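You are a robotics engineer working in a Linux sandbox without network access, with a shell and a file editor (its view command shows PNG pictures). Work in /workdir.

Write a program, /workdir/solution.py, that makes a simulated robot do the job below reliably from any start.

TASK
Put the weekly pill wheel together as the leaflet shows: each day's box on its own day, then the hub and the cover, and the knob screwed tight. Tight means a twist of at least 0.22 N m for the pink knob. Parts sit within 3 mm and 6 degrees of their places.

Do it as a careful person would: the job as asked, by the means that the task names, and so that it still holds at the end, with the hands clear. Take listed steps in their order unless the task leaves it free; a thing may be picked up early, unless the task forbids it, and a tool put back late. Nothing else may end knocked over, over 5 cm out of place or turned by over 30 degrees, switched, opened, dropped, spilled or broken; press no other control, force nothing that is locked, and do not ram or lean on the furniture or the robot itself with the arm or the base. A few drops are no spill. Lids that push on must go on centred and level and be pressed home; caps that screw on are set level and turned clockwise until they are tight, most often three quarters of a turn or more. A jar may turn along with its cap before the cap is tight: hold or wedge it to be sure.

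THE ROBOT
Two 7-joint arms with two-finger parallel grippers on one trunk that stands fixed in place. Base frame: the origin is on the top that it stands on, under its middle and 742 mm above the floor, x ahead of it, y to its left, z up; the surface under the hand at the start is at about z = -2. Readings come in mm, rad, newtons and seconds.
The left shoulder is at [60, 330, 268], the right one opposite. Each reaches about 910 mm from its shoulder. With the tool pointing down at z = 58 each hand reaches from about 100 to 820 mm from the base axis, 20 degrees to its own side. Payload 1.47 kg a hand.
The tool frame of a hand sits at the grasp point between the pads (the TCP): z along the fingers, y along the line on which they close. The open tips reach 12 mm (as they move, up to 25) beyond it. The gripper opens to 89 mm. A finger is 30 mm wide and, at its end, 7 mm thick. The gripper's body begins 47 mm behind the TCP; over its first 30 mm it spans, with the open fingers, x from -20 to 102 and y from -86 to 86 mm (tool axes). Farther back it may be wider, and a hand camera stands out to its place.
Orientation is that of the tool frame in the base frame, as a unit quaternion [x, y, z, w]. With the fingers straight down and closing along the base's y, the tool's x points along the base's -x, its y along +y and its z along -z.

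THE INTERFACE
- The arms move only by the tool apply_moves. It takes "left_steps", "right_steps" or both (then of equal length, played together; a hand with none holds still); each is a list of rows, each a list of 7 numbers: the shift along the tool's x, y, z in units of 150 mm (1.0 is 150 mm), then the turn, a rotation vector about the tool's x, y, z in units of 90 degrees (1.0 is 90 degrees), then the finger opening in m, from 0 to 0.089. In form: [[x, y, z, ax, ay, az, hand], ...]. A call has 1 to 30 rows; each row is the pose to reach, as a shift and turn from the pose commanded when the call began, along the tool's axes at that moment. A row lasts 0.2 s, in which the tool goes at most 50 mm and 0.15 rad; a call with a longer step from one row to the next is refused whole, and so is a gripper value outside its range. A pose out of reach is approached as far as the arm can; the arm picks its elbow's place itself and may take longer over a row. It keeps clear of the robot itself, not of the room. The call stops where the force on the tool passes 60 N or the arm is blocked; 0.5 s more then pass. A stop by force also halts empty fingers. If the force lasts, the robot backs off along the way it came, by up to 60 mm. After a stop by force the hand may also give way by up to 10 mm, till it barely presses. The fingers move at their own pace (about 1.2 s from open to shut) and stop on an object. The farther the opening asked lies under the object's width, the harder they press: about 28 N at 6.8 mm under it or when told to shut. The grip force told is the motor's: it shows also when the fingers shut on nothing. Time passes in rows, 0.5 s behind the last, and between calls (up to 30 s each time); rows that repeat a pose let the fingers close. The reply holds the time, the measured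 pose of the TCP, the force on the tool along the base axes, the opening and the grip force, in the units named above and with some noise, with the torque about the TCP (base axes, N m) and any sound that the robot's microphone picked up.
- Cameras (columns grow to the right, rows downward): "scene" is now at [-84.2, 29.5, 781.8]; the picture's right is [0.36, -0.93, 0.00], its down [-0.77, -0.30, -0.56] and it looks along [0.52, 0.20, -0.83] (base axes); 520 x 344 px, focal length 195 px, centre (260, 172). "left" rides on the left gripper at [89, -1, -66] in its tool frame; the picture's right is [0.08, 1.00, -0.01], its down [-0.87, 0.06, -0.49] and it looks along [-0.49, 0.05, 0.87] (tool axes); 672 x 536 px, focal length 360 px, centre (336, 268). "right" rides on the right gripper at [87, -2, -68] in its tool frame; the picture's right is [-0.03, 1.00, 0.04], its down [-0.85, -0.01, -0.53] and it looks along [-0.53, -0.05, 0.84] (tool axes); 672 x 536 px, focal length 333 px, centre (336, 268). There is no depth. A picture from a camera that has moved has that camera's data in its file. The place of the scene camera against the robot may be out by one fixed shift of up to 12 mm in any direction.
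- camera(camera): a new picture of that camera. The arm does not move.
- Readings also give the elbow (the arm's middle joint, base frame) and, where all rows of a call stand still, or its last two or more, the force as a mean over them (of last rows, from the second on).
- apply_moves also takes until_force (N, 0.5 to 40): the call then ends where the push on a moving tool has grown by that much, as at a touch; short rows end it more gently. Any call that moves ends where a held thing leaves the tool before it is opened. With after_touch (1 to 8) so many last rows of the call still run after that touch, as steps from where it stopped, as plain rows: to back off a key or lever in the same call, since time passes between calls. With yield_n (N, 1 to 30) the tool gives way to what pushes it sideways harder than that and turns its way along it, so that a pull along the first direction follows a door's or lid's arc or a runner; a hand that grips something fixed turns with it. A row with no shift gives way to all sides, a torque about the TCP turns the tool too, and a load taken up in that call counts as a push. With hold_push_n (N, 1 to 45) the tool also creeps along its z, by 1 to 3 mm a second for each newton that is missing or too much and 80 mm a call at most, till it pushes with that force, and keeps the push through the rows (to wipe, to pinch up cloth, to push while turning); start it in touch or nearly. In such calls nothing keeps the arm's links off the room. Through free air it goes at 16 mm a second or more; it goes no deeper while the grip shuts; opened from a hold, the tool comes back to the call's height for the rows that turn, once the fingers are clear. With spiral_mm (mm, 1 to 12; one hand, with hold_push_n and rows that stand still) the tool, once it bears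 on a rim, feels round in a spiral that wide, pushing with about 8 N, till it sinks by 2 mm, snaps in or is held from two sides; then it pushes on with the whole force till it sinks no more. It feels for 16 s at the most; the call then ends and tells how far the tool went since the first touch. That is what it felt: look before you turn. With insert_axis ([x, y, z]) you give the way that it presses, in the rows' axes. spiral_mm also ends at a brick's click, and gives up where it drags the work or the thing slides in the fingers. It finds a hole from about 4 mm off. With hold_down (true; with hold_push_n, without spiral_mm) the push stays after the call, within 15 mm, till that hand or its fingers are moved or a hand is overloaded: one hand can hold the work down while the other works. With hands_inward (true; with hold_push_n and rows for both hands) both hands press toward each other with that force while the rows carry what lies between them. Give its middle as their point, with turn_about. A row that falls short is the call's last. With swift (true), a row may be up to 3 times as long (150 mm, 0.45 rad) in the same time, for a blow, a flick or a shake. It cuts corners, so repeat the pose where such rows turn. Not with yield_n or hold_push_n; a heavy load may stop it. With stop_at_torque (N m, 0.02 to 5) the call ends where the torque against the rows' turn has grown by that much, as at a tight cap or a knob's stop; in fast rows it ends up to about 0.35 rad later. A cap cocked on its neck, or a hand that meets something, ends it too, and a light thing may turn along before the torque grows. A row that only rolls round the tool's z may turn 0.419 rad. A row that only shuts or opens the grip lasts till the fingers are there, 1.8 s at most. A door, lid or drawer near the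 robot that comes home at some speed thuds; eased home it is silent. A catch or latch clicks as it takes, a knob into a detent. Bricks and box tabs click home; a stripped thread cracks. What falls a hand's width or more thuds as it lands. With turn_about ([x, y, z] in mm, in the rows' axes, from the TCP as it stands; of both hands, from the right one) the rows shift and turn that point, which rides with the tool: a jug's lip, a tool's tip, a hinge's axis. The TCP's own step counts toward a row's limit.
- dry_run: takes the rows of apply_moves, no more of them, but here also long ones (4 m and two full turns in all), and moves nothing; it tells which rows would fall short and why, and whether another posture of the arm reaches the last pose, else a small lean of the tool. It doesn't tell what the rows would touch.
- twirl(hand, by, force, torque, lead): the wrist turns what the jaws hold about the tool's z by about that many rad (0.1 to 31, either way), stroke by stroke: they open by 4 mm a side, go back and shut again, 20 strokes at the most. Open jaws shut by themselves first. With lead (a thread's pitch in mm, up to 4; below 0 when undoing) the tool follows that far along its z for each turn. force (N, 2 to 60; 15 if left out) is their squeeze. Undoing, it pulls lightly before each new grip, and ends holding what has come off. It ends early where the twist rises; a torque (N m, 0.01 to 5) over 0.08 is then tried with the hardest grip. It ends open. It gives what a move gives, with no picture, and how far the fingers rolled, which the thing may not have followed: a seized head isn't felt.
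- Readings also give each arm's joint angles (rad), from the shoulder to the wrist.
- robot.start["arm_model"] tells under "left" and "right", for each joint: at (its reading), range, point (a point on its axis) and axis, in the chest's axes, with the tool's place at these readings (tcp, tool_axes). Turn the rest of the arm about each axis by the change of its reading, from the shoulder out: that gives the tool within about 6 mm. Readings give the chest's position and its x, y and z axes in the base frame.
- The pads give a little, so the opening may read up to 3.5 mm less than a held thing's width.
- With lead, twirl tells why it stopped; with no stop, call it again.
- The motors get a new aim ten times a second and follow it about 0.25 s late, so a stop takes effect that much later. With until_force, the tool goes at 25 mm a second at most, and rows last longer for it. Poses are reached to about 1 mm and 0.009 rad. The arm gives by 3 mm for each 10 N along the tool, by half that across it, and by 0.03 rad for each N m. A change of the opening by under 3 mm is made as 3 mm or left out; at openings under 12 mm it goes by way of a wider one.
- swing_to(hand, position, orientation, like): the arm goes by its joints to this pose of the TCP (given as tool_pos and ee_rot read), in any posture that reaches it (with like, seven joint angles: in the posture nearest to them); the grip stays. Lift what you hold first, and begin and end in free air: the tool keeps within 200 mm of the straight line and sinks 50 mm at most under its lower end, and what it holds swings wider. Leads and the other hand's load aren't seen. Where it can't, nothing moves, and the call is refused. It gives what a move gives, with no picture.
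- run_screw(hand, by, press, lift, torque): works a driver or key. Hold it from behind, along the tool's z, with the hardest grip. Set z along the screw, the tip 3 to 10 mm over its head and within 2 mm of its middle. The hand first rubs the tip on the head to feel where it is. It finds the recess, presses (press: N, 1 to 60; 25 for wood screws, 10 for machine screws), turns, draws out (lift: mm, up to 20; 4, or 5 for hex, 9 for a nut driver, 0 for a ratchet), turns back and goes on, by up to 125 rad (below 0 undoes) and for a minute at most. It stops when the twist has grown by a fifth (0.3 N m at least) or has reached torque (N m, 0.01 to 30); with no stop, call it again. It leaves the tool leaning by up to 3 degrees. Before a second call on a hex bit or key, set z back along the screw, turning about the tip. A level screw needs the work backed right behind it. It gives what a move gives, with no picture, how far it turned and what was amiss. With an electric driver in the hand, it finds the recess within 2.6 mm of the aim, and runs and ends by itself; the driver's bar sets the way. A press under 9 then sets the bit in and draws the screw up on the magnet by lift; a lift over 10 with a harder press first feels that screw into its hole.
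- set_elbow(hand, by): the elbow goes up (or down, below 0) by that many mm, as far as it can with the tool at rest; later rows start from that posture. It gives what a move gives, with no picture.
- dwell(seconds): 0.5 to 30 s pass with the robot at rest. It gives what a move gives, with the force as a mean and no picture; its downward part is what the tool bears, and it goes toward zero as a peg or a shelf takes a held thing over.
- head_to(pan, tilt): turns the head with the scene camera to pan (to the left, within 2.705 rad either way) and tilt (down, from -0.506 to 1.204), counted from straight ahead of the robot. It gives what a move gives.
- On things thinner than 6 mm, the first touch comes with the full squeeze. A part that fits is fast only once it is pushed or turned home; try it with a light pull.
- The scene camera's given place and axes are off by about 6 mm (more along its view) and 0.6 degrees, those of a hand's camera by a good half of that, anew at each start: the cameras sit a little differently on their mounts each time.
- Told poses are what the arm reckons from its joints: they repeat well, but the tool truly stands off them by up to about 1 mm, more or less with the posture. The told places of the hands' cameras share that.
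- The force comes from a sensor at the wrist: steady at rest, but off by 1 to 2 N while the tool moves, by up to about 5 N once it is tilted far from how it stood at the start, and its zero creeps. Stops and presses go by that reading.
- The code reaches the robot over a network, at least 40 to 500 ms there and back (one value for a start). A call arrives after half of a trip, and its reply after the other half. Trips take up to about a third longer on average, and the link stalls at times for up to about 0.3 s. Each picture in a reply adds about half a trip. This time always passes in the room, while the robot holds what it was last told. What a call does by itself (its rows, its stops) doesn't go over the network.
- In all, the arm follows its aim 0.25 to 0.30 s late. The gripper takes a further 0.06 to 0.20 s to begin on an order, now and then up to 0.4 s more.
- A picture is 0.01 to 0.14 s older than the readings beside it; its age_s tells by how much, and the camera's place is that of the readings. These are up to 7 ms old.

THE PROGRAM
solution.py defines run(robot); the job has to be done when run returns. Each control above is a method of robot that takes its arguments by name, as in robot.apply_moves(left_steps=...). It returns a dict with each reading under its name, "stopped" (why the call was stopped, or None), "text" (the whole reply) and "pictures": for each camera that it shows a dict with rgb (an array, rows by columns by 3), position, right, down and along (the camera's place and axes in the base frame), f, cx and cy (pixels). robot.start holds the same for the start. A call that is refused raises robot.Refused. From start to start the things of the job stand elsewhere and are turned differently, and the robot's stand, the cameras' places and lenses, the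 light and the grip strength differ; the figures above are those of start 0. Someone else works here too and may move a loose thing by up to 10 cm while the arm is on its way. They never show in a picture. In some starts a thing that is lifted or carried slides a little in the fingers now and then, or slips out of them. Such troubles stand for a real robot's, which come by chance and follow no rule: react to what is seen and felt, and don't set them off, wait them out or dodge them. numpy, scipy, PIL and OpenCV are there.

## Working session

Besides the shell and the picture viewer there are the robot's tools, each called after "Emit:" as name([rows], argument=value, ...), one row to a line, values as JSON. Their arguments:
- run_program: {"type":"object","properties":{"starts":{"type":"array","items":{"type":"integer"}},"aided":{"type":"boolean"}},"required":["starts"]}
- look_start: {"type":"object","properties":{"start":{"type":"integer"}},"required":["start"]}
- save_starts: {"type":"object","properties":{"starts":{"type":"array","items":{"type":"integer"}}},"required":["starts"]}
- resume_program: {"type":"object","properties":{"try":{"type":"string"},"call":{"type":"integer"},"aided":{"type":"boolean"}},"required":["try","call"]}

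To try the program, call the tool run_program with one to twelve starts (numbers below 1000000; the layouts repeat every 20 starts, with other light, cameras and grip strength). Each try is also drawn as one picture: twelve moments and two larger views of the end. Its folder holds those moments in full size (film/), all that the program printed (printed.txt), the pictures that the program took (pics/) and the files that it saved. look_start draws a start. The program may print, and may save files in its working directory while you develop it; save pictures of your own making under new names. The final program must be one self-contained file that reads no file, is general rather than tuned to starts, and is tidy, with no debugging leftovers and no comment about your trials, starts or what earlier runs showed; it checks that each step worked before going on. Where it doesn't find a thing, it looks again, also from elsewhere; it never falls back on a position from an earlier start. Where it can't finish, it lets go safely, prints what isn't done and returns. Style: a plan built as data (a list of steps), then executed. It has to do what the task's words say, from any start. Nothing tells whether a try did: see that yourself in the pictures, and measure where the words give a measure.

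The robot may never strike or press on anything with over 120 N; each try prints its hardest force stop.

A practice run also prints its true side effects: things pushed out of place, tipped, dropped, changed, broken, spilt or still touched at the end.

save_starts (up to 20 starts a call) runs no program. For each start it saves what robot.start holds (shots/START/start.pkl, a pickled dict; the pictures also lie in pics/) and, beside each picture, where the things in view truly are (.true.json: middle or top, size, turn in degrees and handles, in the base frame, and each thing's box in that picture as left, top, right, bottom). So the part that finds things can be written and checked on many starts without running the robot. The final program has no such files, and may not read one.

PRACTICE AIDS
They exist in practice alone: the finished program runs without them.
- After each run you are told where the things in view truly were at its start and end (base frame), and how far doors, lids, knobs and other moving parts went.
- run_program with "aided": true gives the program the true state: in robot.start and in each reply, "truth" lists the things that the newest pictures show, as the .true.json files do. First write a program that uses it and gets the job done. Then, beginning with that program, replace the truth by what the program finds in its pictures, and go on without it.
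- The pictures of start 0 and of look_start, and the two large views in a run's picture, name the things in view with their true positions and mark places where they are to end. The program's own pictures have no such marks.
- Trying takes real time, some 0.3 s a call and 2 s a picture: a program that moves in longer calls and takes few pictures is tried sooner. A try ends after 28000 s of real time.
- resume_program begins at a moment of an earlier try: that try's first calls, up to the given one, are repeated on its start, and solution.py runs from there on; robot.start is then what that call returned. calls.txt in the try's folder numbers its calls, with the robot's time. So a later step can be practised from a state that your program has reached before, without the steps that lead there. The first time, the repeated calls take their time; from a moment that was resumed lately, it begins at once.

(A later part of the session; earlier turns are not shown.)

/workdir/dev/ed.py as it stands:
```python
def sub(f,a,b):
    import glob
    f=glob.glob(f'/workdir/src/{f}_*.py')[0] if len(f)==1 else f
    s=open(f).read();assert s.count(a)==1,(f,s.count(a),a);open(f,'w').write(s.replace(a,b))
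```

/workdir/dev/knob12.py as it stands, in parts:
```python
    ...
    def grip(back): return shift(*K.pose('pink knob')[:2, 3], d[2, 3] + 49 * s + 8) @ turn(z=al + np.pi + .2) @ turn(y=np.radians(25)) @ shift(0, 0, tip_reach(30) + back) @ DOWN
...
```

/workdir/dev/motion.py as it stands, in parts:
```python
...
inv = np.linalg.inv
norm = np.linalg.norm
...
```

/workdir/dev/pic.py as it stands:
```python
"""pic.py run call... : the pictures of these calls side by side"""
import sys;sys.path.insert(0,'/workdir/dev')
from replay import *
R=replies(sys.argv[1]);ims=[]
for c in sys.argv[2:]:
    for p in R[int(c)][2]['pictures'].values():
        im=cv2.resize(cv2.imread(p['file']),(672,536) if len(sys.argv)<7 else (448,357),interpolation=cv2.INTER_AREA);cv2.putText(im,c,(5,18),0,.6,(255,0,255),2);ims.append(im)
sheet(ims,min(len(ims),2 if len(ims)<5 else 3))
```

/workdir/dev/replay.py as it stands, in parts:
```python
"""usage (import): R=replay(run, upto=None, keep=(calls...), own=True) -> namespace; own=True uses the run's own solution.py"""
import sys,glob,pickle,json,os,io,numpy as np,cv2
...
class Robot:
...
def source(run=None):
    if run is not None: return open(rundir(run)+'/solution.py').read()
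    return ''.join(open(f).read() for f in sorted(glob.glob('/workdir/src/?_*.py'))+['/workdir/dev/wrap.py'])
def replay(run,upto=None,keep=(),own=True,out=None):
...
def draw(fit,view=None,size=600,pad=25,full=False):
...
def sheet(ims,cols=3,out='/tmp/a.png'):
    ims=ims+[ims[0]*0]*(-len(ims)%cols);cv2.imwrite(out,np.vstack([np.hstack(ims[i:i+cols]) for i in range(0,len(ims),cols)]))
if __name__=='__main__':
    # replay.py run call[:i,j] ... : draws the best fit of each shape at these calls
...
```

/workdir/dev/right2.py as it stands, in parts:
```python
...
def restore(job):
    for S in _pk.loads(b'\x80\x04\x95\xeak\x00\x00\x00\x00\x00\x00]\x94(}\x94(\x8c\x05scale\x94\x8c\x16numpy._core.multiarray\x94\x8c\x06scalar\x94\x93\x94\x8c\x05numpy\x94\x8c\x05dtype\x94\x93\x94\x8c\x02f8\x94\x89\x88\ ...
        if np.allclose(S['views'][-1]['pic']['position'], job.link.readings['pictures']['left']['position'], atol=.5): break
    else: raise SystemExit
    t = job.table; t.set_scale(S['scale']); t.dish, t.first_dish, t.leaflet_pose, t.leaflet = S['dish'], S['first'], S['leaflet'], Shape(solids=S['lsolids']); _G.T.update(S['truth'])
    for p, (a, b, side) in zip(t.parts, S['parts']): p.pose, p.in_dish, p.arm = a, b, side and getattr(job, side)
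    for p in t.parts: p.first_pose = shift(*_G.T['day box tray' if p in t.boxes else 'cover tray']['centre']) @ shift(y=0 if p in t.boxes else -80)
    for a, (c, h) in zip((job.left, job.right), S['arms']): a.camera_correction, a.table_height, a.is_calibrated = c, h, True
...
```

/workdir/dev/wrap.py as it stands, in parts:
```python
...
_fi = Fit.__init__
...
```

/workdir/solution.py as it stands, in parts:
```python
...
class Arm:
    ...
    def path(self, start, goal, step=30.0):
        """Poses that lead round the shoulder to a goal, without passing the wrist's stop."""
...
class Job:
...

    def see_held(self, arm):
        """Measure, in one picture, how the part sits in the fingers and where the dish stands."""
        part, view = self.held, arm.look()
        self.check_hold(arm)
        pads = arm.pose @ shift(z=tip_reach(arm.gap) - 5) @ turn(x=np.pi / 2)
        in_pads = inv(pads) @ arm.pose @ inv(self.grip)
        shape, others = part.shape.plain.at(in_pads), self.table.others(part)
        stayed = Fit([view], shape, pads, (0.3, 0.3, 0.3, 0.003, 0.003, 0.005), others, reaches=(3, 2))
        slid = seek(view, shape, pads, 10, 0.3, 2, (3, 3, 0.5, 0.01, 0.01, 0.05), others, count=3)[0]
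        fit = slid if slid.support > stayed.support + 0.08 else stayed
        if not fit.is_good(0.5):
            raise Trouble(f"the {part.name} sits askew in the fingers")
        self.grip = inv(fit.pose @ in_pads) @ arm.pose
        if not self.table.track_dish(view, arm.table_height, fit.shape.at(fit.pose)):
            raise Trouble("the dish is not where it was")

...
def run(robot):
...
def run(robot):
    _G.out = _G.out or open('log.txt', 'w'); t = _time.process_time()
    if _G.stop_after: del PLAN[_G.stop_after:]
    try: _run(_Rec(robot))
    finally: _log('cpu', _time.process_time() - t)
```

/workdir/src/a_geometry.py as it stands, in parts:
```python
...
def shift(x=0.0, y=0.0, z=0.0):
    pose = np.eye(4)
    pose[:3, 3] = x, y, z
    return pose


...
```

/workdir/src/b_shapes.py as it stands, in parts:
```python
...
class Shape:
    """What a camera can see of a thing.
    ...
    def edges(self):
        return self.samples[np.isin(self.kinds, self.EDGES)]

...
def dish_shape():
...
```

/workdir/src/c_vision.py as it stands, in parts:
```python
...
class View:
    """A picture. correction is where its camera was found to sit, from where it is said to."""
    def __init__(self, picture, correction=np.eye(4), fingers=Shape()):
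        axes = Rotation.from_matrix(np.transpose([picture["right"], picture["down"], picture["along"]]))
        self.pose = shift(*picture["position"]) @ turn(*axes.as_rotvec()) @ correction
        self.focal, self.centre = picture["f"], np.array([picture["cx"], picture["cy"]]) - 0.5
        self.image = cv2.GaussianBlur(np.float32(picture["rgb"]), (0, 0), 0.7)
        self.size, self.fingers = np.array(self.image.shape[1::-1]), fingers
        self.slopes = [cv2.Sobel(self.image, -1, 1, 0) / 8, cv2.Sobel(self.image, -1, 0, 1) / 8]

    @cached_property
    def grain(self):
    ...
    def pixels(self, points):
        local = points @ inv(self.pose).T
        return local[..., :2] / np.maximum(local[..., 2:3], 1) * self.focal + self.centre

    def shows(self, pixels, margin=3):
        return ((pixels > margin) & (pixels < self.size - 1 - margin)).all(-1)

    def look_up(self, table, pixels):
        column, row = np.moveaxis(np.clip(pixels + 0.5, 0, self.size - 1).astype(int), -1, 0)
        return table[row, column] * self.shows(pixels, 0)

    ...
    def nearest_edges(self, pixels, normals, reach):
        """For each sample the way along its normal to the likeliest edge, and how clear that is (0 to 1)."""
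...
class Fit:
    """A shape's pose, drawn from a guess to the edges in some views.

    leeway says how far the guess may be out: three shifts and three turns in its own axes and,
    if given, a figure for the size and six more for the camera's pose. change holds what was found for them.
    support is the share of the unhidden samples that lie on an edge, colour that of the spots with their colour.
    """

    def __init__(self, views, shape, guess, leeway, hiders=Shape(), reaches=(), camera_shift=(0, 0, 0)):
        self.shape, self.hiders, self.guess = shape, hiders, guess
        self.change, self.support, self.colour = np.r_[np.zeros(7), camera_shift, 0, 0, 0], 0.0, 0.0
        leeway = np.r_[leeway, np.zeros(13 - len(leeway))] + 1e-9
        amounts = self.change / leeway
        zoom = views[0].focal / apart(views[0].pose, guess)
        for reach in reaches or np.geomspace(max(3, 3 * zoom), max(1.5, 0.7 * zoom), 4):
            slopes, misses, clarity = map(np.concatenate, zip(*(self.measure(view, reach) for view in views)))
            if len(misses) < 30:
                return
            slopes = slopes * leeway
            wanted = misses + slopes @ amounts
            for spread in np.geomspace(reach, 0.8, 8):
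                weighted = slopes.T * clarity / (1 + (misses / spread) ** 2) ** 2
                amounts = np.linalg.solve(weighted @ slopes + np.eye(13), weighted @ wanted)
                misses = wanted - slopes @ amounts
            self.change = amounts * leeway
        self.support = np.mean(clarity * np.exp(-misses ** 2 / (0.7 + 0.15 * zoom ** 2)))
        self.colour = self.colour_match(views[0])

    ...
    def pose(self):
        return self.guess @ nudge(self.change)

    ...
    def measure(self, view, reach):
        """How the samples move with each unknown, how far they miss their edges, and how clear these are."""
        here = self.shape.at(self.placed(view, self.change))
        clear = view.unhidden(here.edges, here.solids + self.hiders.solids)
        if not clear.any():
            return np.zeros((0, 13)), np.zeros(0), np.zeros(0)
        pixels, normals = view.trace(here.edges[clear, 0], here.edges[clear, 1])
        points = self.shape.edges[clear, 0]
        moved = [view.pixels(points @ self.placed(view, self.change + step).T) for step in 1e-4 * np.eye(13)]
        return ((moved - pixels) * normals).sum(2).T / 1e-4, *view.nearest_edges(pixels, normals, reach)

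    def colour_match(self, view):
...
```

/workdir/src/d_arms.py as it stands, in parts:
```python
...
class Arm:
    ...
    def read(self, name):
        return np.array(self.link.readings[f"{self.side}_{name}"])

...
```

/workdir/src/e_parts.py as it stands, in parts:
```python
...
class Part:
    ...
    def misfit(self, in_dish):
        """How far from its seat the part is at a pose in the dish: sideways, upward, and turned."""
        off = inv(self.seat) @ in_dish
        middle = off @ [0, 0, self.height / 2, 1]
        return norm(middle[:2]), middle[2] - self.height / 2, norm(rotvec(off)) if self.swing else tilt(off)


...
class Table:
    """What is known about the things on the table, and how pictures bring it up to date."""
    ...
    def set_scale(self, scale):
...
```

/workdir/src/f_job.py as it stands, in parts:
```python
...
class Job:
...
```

```bash
cd /workdir && cat > dev/cases.py <<'E'
"""cases.py run/start... : dumps each perception call of a run with the state before it"""
import sys;sys.path.insert(0,'/workdir/dev')
from replay import *
import copy,contextlib
def dump(run):
    ns={};exec(compile(source(run),'solution.py','exec'),ns);G=ns['_G'];G.out=io.StringIO();cases=[]
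    V,T,J=ns['View'],ns['Table'],ns['Job'];vi=V.__init__;last=[None]
    def v2(s,p,c=np.eye(4),f=None):
        vi(s,p,c,f or ns['Shape']());s.src=last[0]=({**p,'rgb':None},c,f.solids if f else [])
    V.__init__=v2
    def enc(x):
        if isinstance(x,V): return ('V',x.src)
        if isinstance(x,ns['Part']): return ('P',x.name)
        if isinstance(x,ns['Shape']): return ('S',x.solids)
        if isinstance(x,ns['Arm']): return ('A',dict(side=x.side,pose=x.pose,gap=x.gap,table_height=x.table_height,is_calibrated=x.is_calibrated,is_holding=x.is_holding))
        if isinstance(x,list): return ('L',[enc(y) for y in x])
        return ('',x)
    def state(t): return copy.deepcopy(dict(scale=t.scale,dish=t.dish,first=t.first_dish,parts=[(p.pose,p.in_dish) for p in t.parts]))
    depth=[0]
    def hook(cls,name):
        g=getattr(cls,name)
        def f(s,*a,**k):
            t=getattr(s,'table',s);c=dict(run=run,n=G.n,name=name,before=state(t),a=[enc(x) for x in a],k={q:enc(x) for q,x in k.items()},r='TROUBLE')
            if name=='see_held': c['held'],c['grip']=s.held.name,s.grip.copy()
            depth[0]+=1
            try: c['r']=g(s,*a,**k);return c['r']
            finally:
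                depth[0]-=1;c.update(after=state(t),truth=copy.deepcopy(G.T),view=last[0],grip2=getattr(s,'grip',None),n=G.n)
                if depth[0]==0: cases.append(c)
        setattr(cls,name,f)
    for n in 'spot track_dish spot_dish check_seats'.split(): hook(T,n)
    for n in 'see_held see_knob'.split(): hook(J,n)
    F=ns['Fit'];fi=F.__init__
    def f2(s,views,shape,guess,leeway,*a,**k):
        fi(s,views,shape,guess,leeway,*a,**k)
        if len(leeway)==13: cases.append(dict(run=run,n=G.n,name='cal',views=[v.src for v in views],shape=(shape.samples,shape.kinds,shape.solids),guess=guess,leeway=leeway,k=k,truth=copy.deepcopy(G.T),r=(s.support,s.change,s.pose)))
    F.__init__=f2
    with contextlib.suppress(Stop),contextlib.redirect_stdout(io.StringIO()): ns['run'](Robot(run,None))
    pickle.dump(cases,open(f'/workdir/data/cases_{run.replace("/","_")}.pkl','wb'));print(run,len(cases),G.n,flush=True)
if __name__=='__main__':
    cv2.setNumThreads(1)
    from multiprocessing import Pool
    Pool(2).map(dump,sys.argv[1:],1)
E
export OMP_NUM_THREADS=1 OPENBLAS_NUM_THREADS=1; time timeout 560 python dev/cases.py 61/404 61/411 61/401 61/402 61/408 61/403; ls -d runs/04[3-8]*
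```

```text
61/404 321 636
61/411 122 582
61/402 103 404
61/401 102 446
61/408 99 447
61/403 36 75
runs/043_start1
runs/043_start12
runs/043_start16
runs/043_start2
runs/043_start3
runs/043_start7
runs/043_start8
runs/043_start9
runs/044_start1
runs/044_start13
runs/044_start16
runs/044_start2
runs/044_start3
runs/044_start8
runs/045_start16
runs/046_start16
runs/047_start105
runs/047_start109
runs/047_start110
runs/047_start111
runs/047_start112
runs/047_start114
runs/047_start115
runs/047_start117
runs/047_start118
runs/047_start119
runs/048_start200
runs/048_start201
runs/048_start204
runs/048_start206
real	5m59.327s
user	11m14.156s
sys	0m16.469s
```

```bash
cd /workdir && export OMP_NUM_THREADS=1 OPENBLAS_NUM_THREADS=1; time timeout 570 python dev/cases.py 47/105 47/110 47/111 47/112 47/117 47/118 2>&1 | tail -8
cat > dev/ev.py <<'E'
"""ev.py mode(s) [names] : runs the saved perception cases with the current source; modes: raw, glare, dark"""
import sys;sys.path.insert(0,'/workdir/dev')
from replay import *
from types import SimpleNamespace as NS
cv2.setNumThreads(1)
ns={};exec(compile(''.join(open(f).read() for f in sorted(glob.glob(os.environ.get('SRC','/workdir/src')+'/?_*.py')))+os.environ.get('X',''),'s.py','exec'),ns);globals().update({k:v for k,v in ns.items() if not k.startswith('__')})
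np.set_printoptions(precision=2,suppress=True,linewidth=200)
FITS=[];_fi=Fit.__init__
def _f2(s,views,*a,**k): _fi(s,views,*a,**k);s.views=views;FITS.append(s)
Fit.__init__=_f2
def spoil(im,mode):
    if mode=='raw': return im
    gain,blur,noise={'glare':(2.0,.9,1.5),'dark':(.45,.8,2)}[mode]
    lin=cv2.GaussianBlur((im/255.)**2.2*gain,(0,0),blur)
    return np.clip(lin**(1/2.2)*255+np.random.default_rng(1).normal(0,noise,im.shape),0,255).astype(np.uint8)
def mkview(src,mode): return View({**src[0],'rgb':spoil(cv2.imread(src[0]['file'])[...,::-1].copy(),mode)},src[1],Shape(solids=src[2]))
def tn(p): return {'hub':'gray hub','cover':'clear cover','knob':'pink knob','dish':'pill wheel dish'}.get(p,p.replace(' box',' day box'))
def err(c,name,pose,h=0):
    x=c['truth'].get(tn(name))
    if x is None or pose is None: return np.full(3,np.nan)
    return np.r_[(pose@shift(z=h/2))[:2,3]-x['centre'][:2],pose[2,3]-x['foot_top_z'][0]]
def one(job):
    c,mode=job;FITS.clear();o=dict(id=f'{c["run"]}:{c["n"]}',name=c['name'])
    if c['name']=='cal':
        f=Fit([mkview(v,mode) for v in c['views']],Shape(*c['shape']),c['guess'],c['leeway'],**c['k'])
        return {**o,'ok':f.support>.55,'sup':f.support,'err':err(c,'dish',f.pose)*[1,1,0],'want':True}
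    t=Table();b=c['before'];t.set_scale(b['scale']);t.dish,t.first_dish=b['dish'],b['first'];P={p.name:p for p in t.parts}
    for p,(x,y) in zip(t.parts,b['parts']): p.pose,p.in_dish=x,y
    def dec(e):
        k,x=e
        return {'V':lambda:mkview(x,mode),'P':lambda:P[x],'S':lambda:Shape(solids=x),'A':lambda:NS(**x,look=lambda:mkview(c['view'],mode)),'L':lambda:[dec(y) for y in x],'':lambda:x}[k]()
    a,k=[dec(e) for e in c['a']],{q:dec(e) for q,e in c['k'].items()};j=Job.__new__(Job);j.table=t;n=c['name']
    if n=='see_held': j.held,j.grip=P[c['held']],c['grip']
    try: r=getattr(j if n.startswith('see') else t,n)(*a,**k);ok=True
    except Trouble: r=None;ok=False
    kind=lambda p:p.name.split()[-1];want=True;nd=len(t.dish_shape.edges)
    best=lambda big:max([f.support for f in FITS if (len(f.shape.edges)>=nd)==big]+[0])
    if n in('track_dish','spot_dish'):
        ok,e,sup=bool(r),err(c,'dish',t.dish)*[1,1,0],best(True);o['name']+='_full'*t.is_full
        x=c['truth'][tn('dish')]['centre'];want=bool(a[0].shows(a[0].pixels(np.r_[x,1.]),40)) and (n=='spot_dish' or norm(err(c,'dish',b['dish'])[:2])<8)
    elif n=='spot':
        p=a[1];ok,e,sup=r,err(c,p.name,p.pose,p.height),best(False);o['name']+=('_far_' if a[3]>50 else '_near_')+kind(p)
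        x=c['truth'].get(tn(p.name));e0=err(c,p.name,a[2],p.height);want=bool(x and a[0].shows(a[0].pixels(np.r_[x['centre'],1.]),40) and abs(e0[:2]).max()<a[3] and abs(e0[2])<9)
    elif n=='see_held':
        p=P[c['held']];e,sup=err(c,p.name,a[0].pose@inv(j.grip),p.height),best(False);o['name']+='_'+kind(p);want=a[0].is_holding
    elif n=='see_knob': ok,e,sup=r is not None,err(c,'knob',t.knob.pose),best(False)
    elif n=='check_seats':
        p=a[1][-1];ok,e=all(q.in_dish is not None for q in a[1]),err(c,p.name,p.pose,p.height);o['name']+='_'+kind(p)
        g={}
        for f in FITS: g.setdefault(id(f.shape),[]).append(f.support)
        sup=min([max(v) for v in g.values() if max(v)>0]+[1])
    return {**o,'ok':ok,'sup':sup,'err':e,'want':want}
def load(): return [c for f in sorted(glob.glob('/workdir/data/cases_'+os.environ.get('RUNS','*')+'.pkl')) for c in pickle.load(open(f,'rb')) if not (c['run']=='61/404' and 345<c['n']<470)]
if __name__=='__main__':
    from multiprocessing import Pool
    import re
    C=[c for c in load() if re.search(sys.argv[2] if len(sys.argv)>2 else '',c['name']+('_far' if c['name']=='spot' and c['a'][3][1]>50 else '')+' '+c.get('held',''))]
    for mode in sys.argv[1].split(','):
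        D=[c for c in C if mode!='glare' or c['run'] not in('61/403','61/404')][::int(os.environ.get('SKIP',1))]
        with Pool(2) as pool: R=pool.map(one,[(c,mode) for c in D],4)
        pickle.dump(R,open(f'/tmp/ev_{mode}.pkl','wb'));print('==',mode)
        for n in sorted({r['name'] for r in R}):
            A=[r for r in R if r['name']==n];W=[r for r in A if r['want']];K=[r for r in A if r['ok']];E=np.array([[norm(r['err'][:2]),abs(r['err'][2])] for r in K]).reshape(-1,2)
            far='far' in n or 'spot_dish' in n
            bad=[r['id'][3:] for r,e in zip(K,E) if e[0]>(12 if far else 4) or e[1]>(12 if far else 3)]
            if not W or not K: print(n,len(W),len(K));continue
            print(f'{n:18s}{sum(r["ok"] for r in W):3d}/{len(W):3d} sup',*np.int_(100*np.percentile([r['sup'] for r in W],[0,5,50])),'xy',*np.nanpercentile(E[:,0],[50,95]).round(1),'z',*np.nanpercentile(E[:,1],[50,95]).round(1),*['miss']*any(not r['ok'] for r in W),*[r['id'][3:] for r in W if not r['ok']][:3],*[f'bad({len(bad)})']*bool(bad),*bad[:3])
E
rm -rf data/src_061; cp -r src data/src_061
```

```text
47/110 98 425
47/105 99 470
47/111 93 439
47/112 99 429
47/118 91 505
47/117 95 439
real	2m35.730s
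user	4m34.660s
sys	0m2.124s
```

```bash
cd /workdir && export OMP_NUM_THREADS=1 OPENBLAS_NUM_THREADS=1; cat > dev/evp.py <<'E'
"""evp.py mode start:call:name ... : draws the best fit of these cases"""
import sys;sys.path.insert(0,'/workdir/dev')
from ev import *
C=load();ims=[]
for a in sys.argv[2:]:
    s,n,name=a.split(':');c=[c for c in C if c['run'].endswith('/'+s) and c['n']==int(n) and (c['name'].startswith(name) or name in str(c.get('a',[0,0])[1:2]))][0]
    r=one((c,sys.argv[1]));print(r)
    F=[f for f in FITS if ('dish' in c['name'] or c['name']=='cal')==(len(f.shape.edges)>350)];print([(round(f.support,2),round(f.colour,2),f.pose[:3,3]) for f in F][:6])
    ims.append(draw(max(F,key=lambda f:f.score),size=440))
sheet(ims,min(3,len(ims)))
E
python dev/evp.py raw 404:322:check 404:312:see_held 402:58:yellow | sed 's/np.float64//g; s/array//g'
```

```text
{'id': '61/404:322', 'name': 'check_seats_cover', 'ok': False, 'sup': (0.5688569032701731), 'err': ([nan, nan, nan]), 'want': True}
[((0.51), (1.0), ([265.69,  75.84,  24.45])), ((0.51), (1.0), ([265.7 ,  75.85,  24.46])), ((0.57), (1.0), ([265.32,  75.82,  24.97])), ((0.57), (1.0), ([265.31,  75.82,  24.9 ])), ((0.23), (1.0), ([270.57,  76.48,  24.04]))]
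{'id': '61/404:312', 'name': 'see_held_cover', 'ok': True, 'sup': (0.5606121542097332), 'err': ([0.44, 0.17, 0.36]), 'want': True}
[((0.56), (1.0), ([266.43,  75.13,  86.86])), ((0.56), (1.0), ([266.41,  75.07,  86.84])), ((0.53), (1.0), ([266.47,  75.16,  87.16])), ((0.53), (1.0), ([266.47,  75.16,  87.16])), ((0.42), (1.0), ([265.22,  72.54,  84.31]))]
{'id': '61/402:58', 'name': 'spot_far_box', 'ok': False, 'sup': (0.9668438714190896), 'err': ([nan, nan, nan]), 'want': True}
[((0.11), (0.11), ([338.82, 227.09,  -1.58])), ((0.65), (0.77), ([401.58,  75.61,  -2.09])), ((0.5), (0.73), ([403.98,  79.11,  -2.67])), ((0.45), (0.69), ([396.31,  75.96,  -4.03])), ((0.43), (0.75), ([399.81,  79.68,  -2.24])), ((0.97), (0.78), ([385.49,  11.87,  -5.6 ]))]
```

View /tmp/a.png

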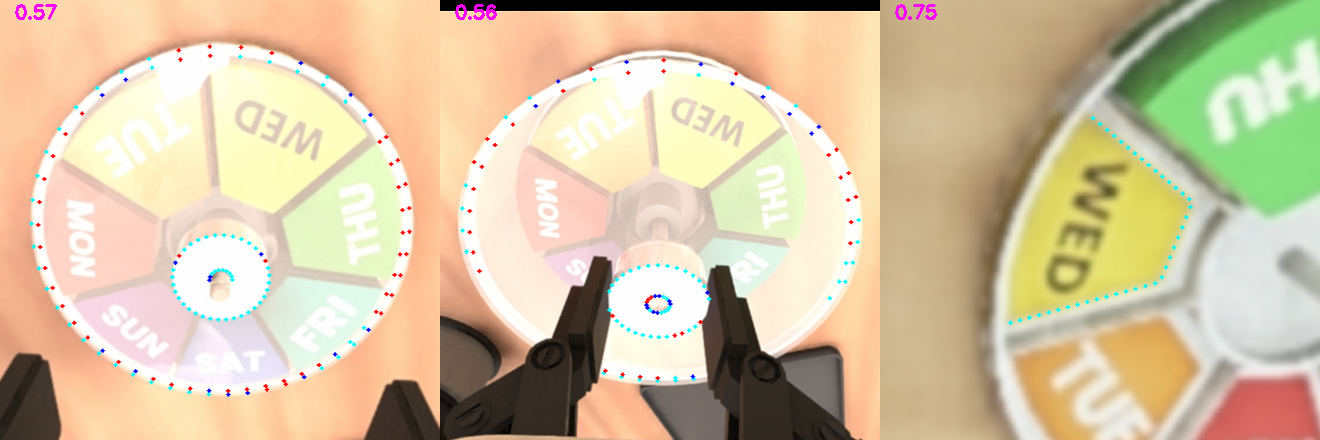

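```bash
cd /workdir && export OMP_NUM_THREADS=1 OPENBLAS_NUM_THREADS=1; time timeout 575 python dev/ev.py raw,glare '^(cal|track|see|check|spot )' 2>&1 | tail -40
```

```text
== raw
cal                27/ 27 sup 55 55 91 xy 0.4 1.0 z 0.0 0.0
check_seats_box    77/ 78 sup 72 74 84 xy 0.7 1.7 z 0.4 1.8 miss 105:244
check_seats_cover  17/ 21 sup 51 55 78 xy 0.7 1.3 z 0.4 1.0 miss 110:415 110:417 404:322
check_seats_hub    11/ 11 sup 73 76 81 xy 0.5 1.3 z 0.2 0.5
check_seats_knob   11/ 11 sup 69 72 77 xy 0.6 1.6 z 0.7 1.2
see_held_box      233/233 sup 64 70 81 xy 0.8 2.1 z 0.7 1.7
see_held_cover     24/ 24 sup 53 58 85 xy 0.7 1.6 z 0.5 0.9
see_held_hub       22/ 22 sup 67 67 78 xy 0.7 1.8 z 0.3 1.0
see_held_knob      22/ 22 sup 71 71 76 xy 0.8 1.6 z 0.5 0.9
see_knob           94/106 sup 15 19 81 xy 1.0 1.7 z 0.4 1.0 miss 105:310 110:270 111:290
spot_near_box      96/ 96 sup 72 77 88 xy 0.6 1.1 z 0.3 1.4 bad(3) 402:61 411:60 411:86
spot_near_cover    12/ 13 sup 51 65 91 xy 0.7 1.1 z 0.3 0.9 miss 404:335
spot_near_hub      13/ 13 sup 83 84 90 xy 0.6 1.4 z 0.2 1.2
spot_near_knob     12/ 12 sup 79 79 84 xy 0.6 1.4 z 0.5 1.3
track_dish        137/137 sup 66 75 85 xy 0.7 2.7 z 0.0 0.0 bad(3) 105:250 401:31 401:216
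track_dish_full    58/ 58 sup 39 47 65 xy 1.5 6.6 z 0.0 0.0 bad(5) 105:312 401:263 401:269
== glare
cal                18/ 20 sup 53 53 69 xy 0.5 1.1 z 0.0 0.0 miss 110:11 117:24
check_seats_box    59/ 71 sup 53 63 72 xy 0.7 1.6 z 0.4 1.9 miss 105:181 112:141 112:188
check_seats_cover   1/ 18 sup 29 31 42 xy 0.9 0.9 z 0.1 0.1 miss 105:308 105:467 110:268
check_seats_hub     9/ 10 sup 64 66 73 xy 0.6 1.3 z 0.2 0.5 miss 112:234
check_seats_knob   10/ 10 sup 62 65 72 xy 1.0 2.5 z 0.8 2.3
see_held_box      211/212 sup 62 68 79 xy 0.9 2.1 z 0.7 2.0 miss 117:59
see_held_cover      9/ 20 sup 21 25 49 xy 0.8 1.4 z 0.6 0.9 miss 110:258 110:262 112:244
see_held_hub       20/ 20 sup 57 65 73 xy 0.7 1.8 z 0.3 1.0
see_held_knob      17/ 20 sup 65 68 72 xy 1.3 2.2 z 0.7 1.3 miss 117:290 117:293 402:291
see_knob           65/ 97 sup 0 0 75 xy 1.4 2.3 z 0.9 1.6 miss 105:310 110:270 110:294
spot_near_box      85/ 85 sup 72 77 86 xy 0.7 1.1 z 0.5 1.6 bad(3) 402:61 411:60 411:86
spot_near_cover     5/ 10 sup 32 34 53 xy 0.6 0.7 z 0.1 0.3 miss 110:251 112:237 117:258
spot_near_hub      12/ 12 sup 77 78 84 xy 0.7 1.7 z 0.5 2.0
spot_near_knob     10/ 11 sup 76 76 82 xy 0.9 2.2 z 1.2 2.3 miss 112:261
track_dish        123/124 sup 42 52 70 xy 0.8 3.0 z 0.0 0.0 miss 402:69 bad(4) 105:250 401:31 401:216
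track_dish_full    36/ 46 sup 20 22 39 xy 1.6 7.8 z 0.0 0.0 miss 110:272 110:417 110:420 bad(7) 105:312 401:263 401:269
real	5m52.040s
user	11m14.406s
sys	0m19.175s
```

```bash
cd /workdir && export OMP_NUM_THREADS=1 OPENBLAS_NUM_THREADS=1; python - <<'E'
s=open('dev/ev.py').read()
s=s.replace("def spoil(im,mode):","from functools import lru_cache\n@lru_cache(None)\ndef level(f): return cv2.imread(f).mean()\ndef spoil(im,mode,f):")
s=s.replace("{'glare':(2.0,.9,1.5),'dark':(.45,.8,2)}[mode]","{'glare':(185,.8,1.5),'dark':(95,.8,1.5)}[mode];gain=(gain/level(os.path.dirname(f)+'/000_'+f.split('_')[-1]))**2.2")
s=s.replace(".copy(),mode)}",".copy(),mode,src[0]['file'])}")
s=s.replace("' '+c.get('held',''))]","' '+c.get('held','')+''.join(x if k=='P' else x[-1][1] if k=='L' else '' for k,x in c.get('a',[])))]")
s=s.replace("if not (c['run']=='61/404' and 345<c['n']<470)]","if not (c['run']=='61/404' and 345<c['n']<470 or c['name']=='see_knob' and c['r'] is None or c['name']=='check_seats' and c['a'][1][1][-1][1]=='cover' and c['truth']['pink knob']['centre'][2]>35)]")
open('dev/ev.py','w').write(s)
exec(open('dev/ed.py').read())
sub('c', """        self.slopes = [cv2.Sobel(self.image, -1, 1, 0) / 8, cv2.Sobel(self.image, -1, 0, 1) / 8]
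""", """        self.slopes = [cv2.Sobel(self.image, -1, 1, 0) / 8, cv2.Sobel(self.image, -1, 0, 1) / 8]
        self.glare = (self.image.mean(2) / 255) ** 8
""")
sub('c', """    if given, a figure for the size and six more for the camera's pose. change holds what was found for them.
""", """    if given, a figure for the size and six more for the camera's pose. change holds what was found for them,
    and last the pixels by which glaring white spreads over its edges.
""")
sub('c', "np.r_[np.zeros(7), camera_shift, 0, 0, 0], 0.0, 0.0", "np.r_[np.zeros(7), camera_shift, np.zeros(4)], 0.0, 0.0")
sub('c', "np.r_[leeway, np.zeros(13 - len(leeway))] + 1e-9", "np.r_[leeway, np.zeros(13 - len(leeway)), 0.5] + 1e-9")
sub('c', "weighted @ slopes + np.eye(13)", "weighted @ slopes + np.eye(14)")
sub('c', """for step in 1e-4 * np.eye(13)]
        return ((moved - pixels) * normals).sum(2).T / 1e-4, *view.nearest_edges(pixels, normals, reach)
""", """for step in 1e-4 * np.eye(13, 14)]
        behind, ahead = (view.look_up(view.glare, pixels + way * normals) for way in (-3, 3))
        slopes = np.c_[((moved - pixels) * normals).sum(2).T / 1e-4, behind - ahead]
        misses, clarity = view.nearest_edges(pixels + self.change[13] * slopes[:, 13:] * normals, normals, reach)
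        telling = (clarity > 0.5) | (np.minimum(behind, ahead) < 0.6)
        return slopes[telling], misses[telling], clarity[telling]
""")
E
SRC=/workdir/data/src_061 python dev/ev.py glare '^cal|^(see|check|spot ).*cover'; time python dev/ev.py raw,glare '^cal|^(see|check|spot ).*cover'
```

```text
== glare
cal                19/ 20 sup 54 56 68 xy 0.4 1.1 z 0.0 0.0 miss 111:24
check_seats_cover   1/ 10 sup 38 40 49 xy 0.9 0.9 z 0.1 0.1 miss 105:308 110:268 112:254
see_held_cover     10/ 20 sup 24 31 51 xy 0.9 1.6 z 0.5 1.0 miss 105:298 110:262 112:244
spot_near_cover     6/ 10 sup 41 43 56 xy 0.6 1.1 z 0.2 1.1 miss 112:237 401:241 402:249
== raw
cal                27/ 27 sup 87 87 92 xy 0.4 1.0 z 0.0 0.0
check_seats_cover  13/ 13 sup 65 66 81 xy 0.6 1.3 z 0.4 0.8
see_held_cover     24/ 24 sup 73 73 85 xy 0.7 1.6 z 0.5 0.9
spot_near_cover    12/ 13 sup 52 68 93 xy 0.7 1.1 z 0.3 0.9 miss 404:335
== glare
cal                20/ 20 sup 84 86 90 xy 0.4 1.0 z 0.0 0.0
check_seats_cover  10/ 10 sup 59 61 67 xy 0.9 1.6 z 0.3 1.4
see_held_cover     20/ 20 sup 55 62 72 xy 0.8 1.6 z 0.5 0.8
spot_near_cover    10/ 10 sup 64 65 73 xy 0.7 1.1 z 0.4 2.0
real	0m26.824s
user	0m48.718s
sys	0m1.502s
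```

```bash
cd /workdir && export OMP_NUM_THREADS=1 OPENBLAS_NUM_THREADS=1; time python dev/ev.py raw,glare,dark '^(cal|track|see|check|spot |spot_far)' > /tmp/ev1.txt 2>&1; cat /tmp/ev1.txt
```

```text
Still running in the background as job /tmp/bash_jobs.1000/e3f396c53971 (pid 10672).
```

```bash
cut -c1-130 /tmp/ev1.txt
```

```text
== raw
cal                27/ 27 sup 87 87 92 xy 0.4 1.0 z 0.0 0.0
check_seats_box    77/ 78 sup 72 74 84 xy 0.7 1.7 z 0.4 1.7 miss 105:244
check_seats_cover  13/ 13 sup 65 66 81 xy 0.6 1.3 z 0.4 0.8
check_seats_hub    11/ 11 sup 73 76 81 xy 0.5 1.3 z 0.2 0.5
check_seats_knob   11/ 11 sup 69 72 77 xy 0.6 1.6 z 0.7 1.2
see_held_box      233/233 sup 64 70 81 xy 0.8 2.1 z 0.7 1.7
see_held_cover     24/ 24 sup 73 73 85 xy 0.7 1.6 z 0.5 0.9
see_held_hub       22/ 22 sup 67 67 78 xy 0.7 1.8 z 0.3 1.0
see_held_knob      22/ 22 sup 71 71 76 xy 0.9 1.6 z 0.6 1.1
see_knob           94/ 94 sup 73 77 81 xy 0.9 1.6 z 0.4 1.0
spot_far_box       78/ 80 sup 74 79 88 xy 1.5 3.1 z 1.0 2.8 miss 402:32 402:58 bad(1) 402:58
spot_far_cover     14/ 14 sup 55 55 79 xy 2.1 7.3 z 1.4 11.4
spot_far_hub       11/ 11 sup 62 63 72 xy 1.7 3.3 z 0.5 1.8
spot_far_knob      17/ 17 sup 69 70 80 xy 1.2 2.6 z 1.0 3.2
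spot_near_box      96/ 96 sup 72 77 88 xy 0.6 1.1 z 0.3 1.4 bad(3) 402:61 411:60 411:86
spot_near_cover    12/ 13 sup 52 68 93 xy 0.7 1.1 z 0.3 0.9 miss 404:335
spot_near_hub      13/ 13 sup 83 84 90 xy 0.6 1.4 z 0.2 1.1
spot_near_knob     12/ 12 sup 79 79 84 xy 0.6 1.4 z 0.5 1.3
track_dish        137/137 sup 66 75 86 xy 0.7 2.7 z 0.0 0.0 bad(3) 105:250 401:31 401:216
track_dish_full    58/ 58 sup 42 47 66 xy 1.5 6.6 z 0.0 0.0 bad(5) 105:312 401:263 401:269
== glare
cal                20/ 20 sup 84 86 90 xy 0.4 1.0 z 0.0 0.0
check_seats_box    53/ 71 sup 68 71 79 xy 0.7 1.7 z 0.4 1.5 miss 105:181 105:244 105:246
check_seats_cover  10/ 10 sup 59 61 67 xy 0.9 1.6 z 0.3 1.4
check_seats_hub    10/ 10 sup 69 70 76 xy 0.5 1.3 z 0.2 0.5
check_seats_knob   10/ 10 sup 67 70 76 xy 0.7 1.6 z 0.7 1.2
see_held_box      212/212 sup 66 70 80 xy 0.9 2.1 z 0.7 1.9
see_held_cover     20/ 20 sup 55 62 72 xy 0.8 1.6 z 0.5 0.8
see_held_hub       20/ 20 sup 62 65 74 xy 0.7 1.8 z 0.3 1.0
see_held_knob      20/ 20 sup 69 70 73 xy 0.9 1.9 z 0.6 1.2
see_knob           84/ 86 sup 0 76 80 xy 1.0 1.7 z 0.3 1.0 miss 118:312 401:323
spot_far_box       69/ 73 sup 26 72 85 xy 2.5 111.2 z 3.0 8.8 miss 110:30 118:33 402:32 bad(6) 110:30 118:33 402:58
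spot_far_cover      7/ 10 sup 48 49 62 xy 0.8 3.0 z 1.1 1.9 miss 117:233 402:225 411:321
spot_far_hub       10/ 10 sup 59 61 73 xy 1.4 3.1 z 1.8 3.2
spot_far_knob       5/ 16 sup 27 27 57 xy 1.5 3.3 z 4.3 6.8 miss 110:272 111:244 111:293
spot_near_box      85/ 85 sup 72 79 88 xy 0.6 1.2 z 0.4 1.7 bad(3) 402:61 411:60 411:86
spot_near_cover    10/ 10 sup 64 65 73 xy 0.7 1.1 z 0.4 2.0
spot_near_hub      12/ 12 sup 78 81 88 xy 0.6 1.5 z 0.4 1.1
spot_near_knob      9/ 11 sup 77 77 83 xy 0.9 1.9 z 1.4 2.0 miss 401:293 411:412
track_dish        124/124 sup 63 68 81 xy 0.7 2.8 z 0.0 0.0 bad(3) 105:250 401:31 401:216
track_dish_full    46/ 46 sup 40 43 54 xy 1.6 6.0 z 0.0 0.0 bad(6) 105:312 401:263 401:269
== dark
cal                22/ 27 sup 49 49 82 xy 0.4 1.0 z 0.0 0.0 miss 403:12 403:22 403:36
check_seats_box    76/ 78 sup 63 65 75 xy 0.7 1.5 z 0.4 1.3 miss 110:224 404:237
check_seats_cover   9/ 13 sup 44 46 69 xy 0.7 1.3 z 0.4 0.7 miss 117:275 404:322 404:324
check_seats_hub    11/ 11 sup 64 66 72 xy 0.5 1.3 z 0.2 0.5
check_seats_knob   10/ 11 sup 57 59 71 xy 0.7 1.6 z 0.7 1.2 miss 112:428
see_held_box      231/233 sup 53 58 72 xy 0.8 2.1 z 0.7 1.7 miss 118:54 402:43
see_held_cover     22/ 24 sup 38 44 75 xy 0.8 1.6 z 0.5 0.9 miss 404:312 404:482
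see_held_hub       20/ 22 sup 46 47 63 xy 0.7 1.8 z 0.3 1.0 miss 112:228 401:232
see_held_knob      22/ 22 sup 56 58 64 xy 0.9 1.8 z 0.6 1.0
see_knob           92/ 94 sup 0 68 73 xy 1.1 1.9 z 0.6 1.4 miss 402:359 404:555
spot_far_box       78/ 80 sup 52 70 80 xy 2.0 3.6 z 2.1 5.0 miss 402:32 402:58 bad(1) 402:58
spot_far_cover     11/ 14 sup 39 42 66 xy 1.8 4.0 z 1.7 9.0 miss 404:332 404:342 404:470
spot_far_hub        9/ 11 sup 53 53 60 xy 2.1 3.6 z 1.4 2.7 miss 105:250 112:214
spot_far_knob      17/ 17 sup 61 63 69 xy 1.5 3.3 z 2.2 4.9
spot_near_box      96/ 96 sup 59 66 81 xy 0.6 1.2 z 0.3 1.4 bad(3) 402:72 411:60 411:86
spot_near_cover    11/ 13 sup 43 47 85 xy 0.7 1.1 z 0.3 0.9 miss 404:335 404:475
spot_near_hub      13/ 13 sup 71 74 82 xy 0.6 1.6 z 0.5 1.7
spot_near_knob     12/ 12 sup 70 70 76 xy 0.7 1.7 z 1.0 1.7
track_dish        137/137 sup 61 67 78 xy 0.7 2.9 z 0.0 0.0 bad(3) 105:250 401:31 401:216
track_dish_full    57/ 58 sup 29 36 51 xy 1.6 6.4 z 0.0 0.0 miss 404:635 bad(5) 105:312 401:263 401:269
```

```bash
cd /workdir && export OMP_NUM_THREADS=1 OPENBLAS_NUM_THREADS=1; cat > /tmp/d.py <<'E'
import sys;sys.path.insert(0,'/workdir/dev')
from ev import *
import re
C=[c for c in load() if c['name']!='spot_dish' and c['run'] not in('61/403','61/404')];R=pickle.load(open('/tmp/ev_glare.pkl','rb'));assert len(C)==len(R)
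ims=[]
for c,r in zip(C,R):
    if r['name']=='spot_far_box' and (r['ok']!=r['want'] or norm(r['err'])>12): print(r['id'],c['a'][1][1],r['ok'],r['err'].round())
k=0
for c,r in zip(C,R):
    if r['name']=='check_seats_box' and not r['ok']:
        k+=1
        if k%3!=1: continue
        one((c,'glare'));g={}
        for f in FITS[1:]: g.setdefault(id(f.shape),[]).append(f)
        t=Table();t.set_scale(c['before']['scale']);d=FITS[0].pose
        for p,fs in zip(t.parts,g.values()):
            flat=max(fs[:2],key=lambda f:f.score);free=max(fs[2:],key=lambda f:f.score);f=free if free.support>flat.support+.08 else flat;m=np.array(p.misfit(inv(d)@f.pose))
            if f.support<.55 or (m>[2.6,2.6,.08]).any(): print(r['id'],p.name,round(flat.support,2),round(free.support,2),m,round(flat.change[13],2),round(free.change[13],2),round(FITS[0].support,2));ims.append(draw(f,size=330))
sheet(ims[:8],4)
E
python /tmp/d.py
```

```text
47/110:30 yellow box True [  88. -107.    5.]
47/110:30 orange box False [nan nan nan]
47/118:33 yellow box True [37. 75.  9.]
47/118:33 orange box False [nan nan nan]
61/402:32 yellow box False [nan nan nan]
61/402:58 yellow box True [ -48. -151.   -4.]
61/402:58 yellow box True [-86. 146.   9.]
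61/402:58 yellow box True [-84. 144.  14.]
61/408:31 yellow box True [ 5. -1. 12.]
61/408:31 orange box False [nan nan nan]
61/408:31 red box True [ 3. -2. 13.]
47/105:181 orange box 0.69 0.9 [3.25 3.29 0.01] 0.11 0.04 0.88
47/111:81 green box 0.73 0.82 [3.26 2.93 0.04] -0.53 -0.44 0.9
47/117:161 orange box 0.65 0.81 [1.8  2.86 0.05] 0.13 0.01 0.88
47/118:117 yellow box 0.75 0.89 [0.83 0.11 0.1 ] 0.49 0.32 0.9
47/118:216 yellow box 0.54 0.87 [3.75 4.65 0.01] 0.23 0.08 0.73
61/402:221 yellow box 0.73 0.85 [1.99 2.92 0.01] 0.64 0.06 0.72
```

View /tmp/a.png

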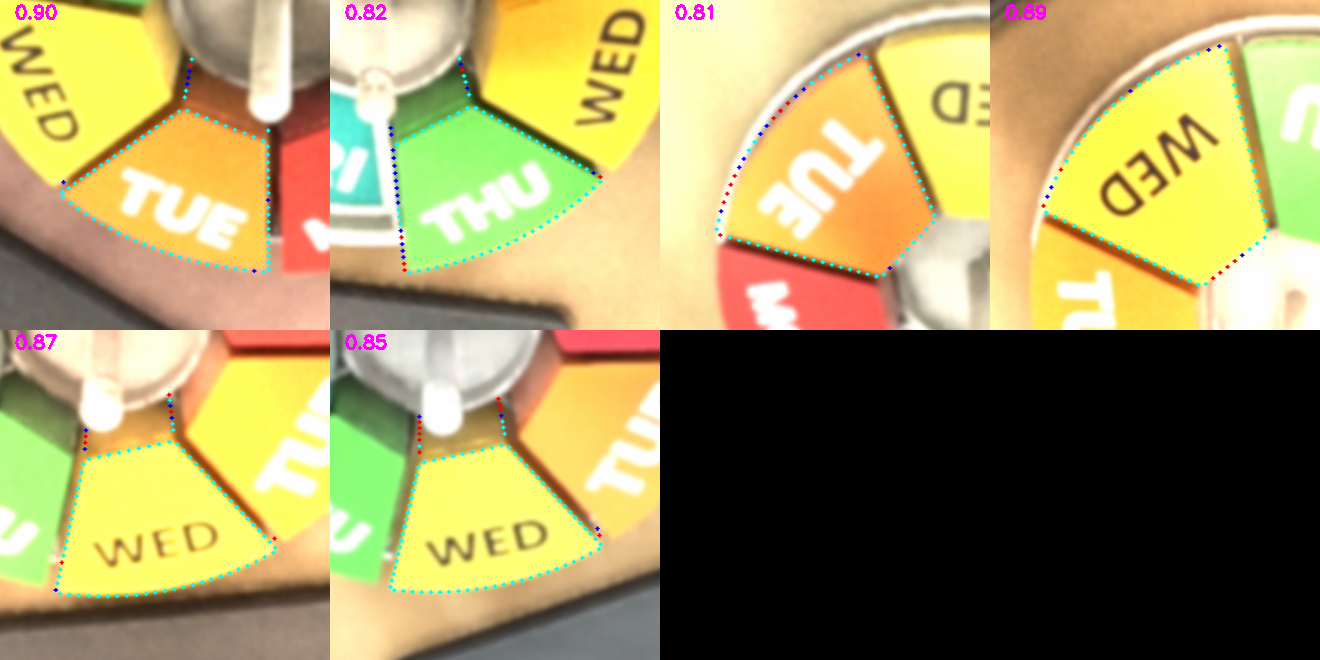

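```bash
cd /workdir && python dev/pic.py 61/402 58 61 && python -c "
import cv2;a=cv2.imread('/tmp/a.png');cv2.imwrite('/tmp/a.png',cv2.resize(a,None,fx=.8,fy=.8,interpolation=cv2.INTER_AREA))"
```

```text
(no output)
```

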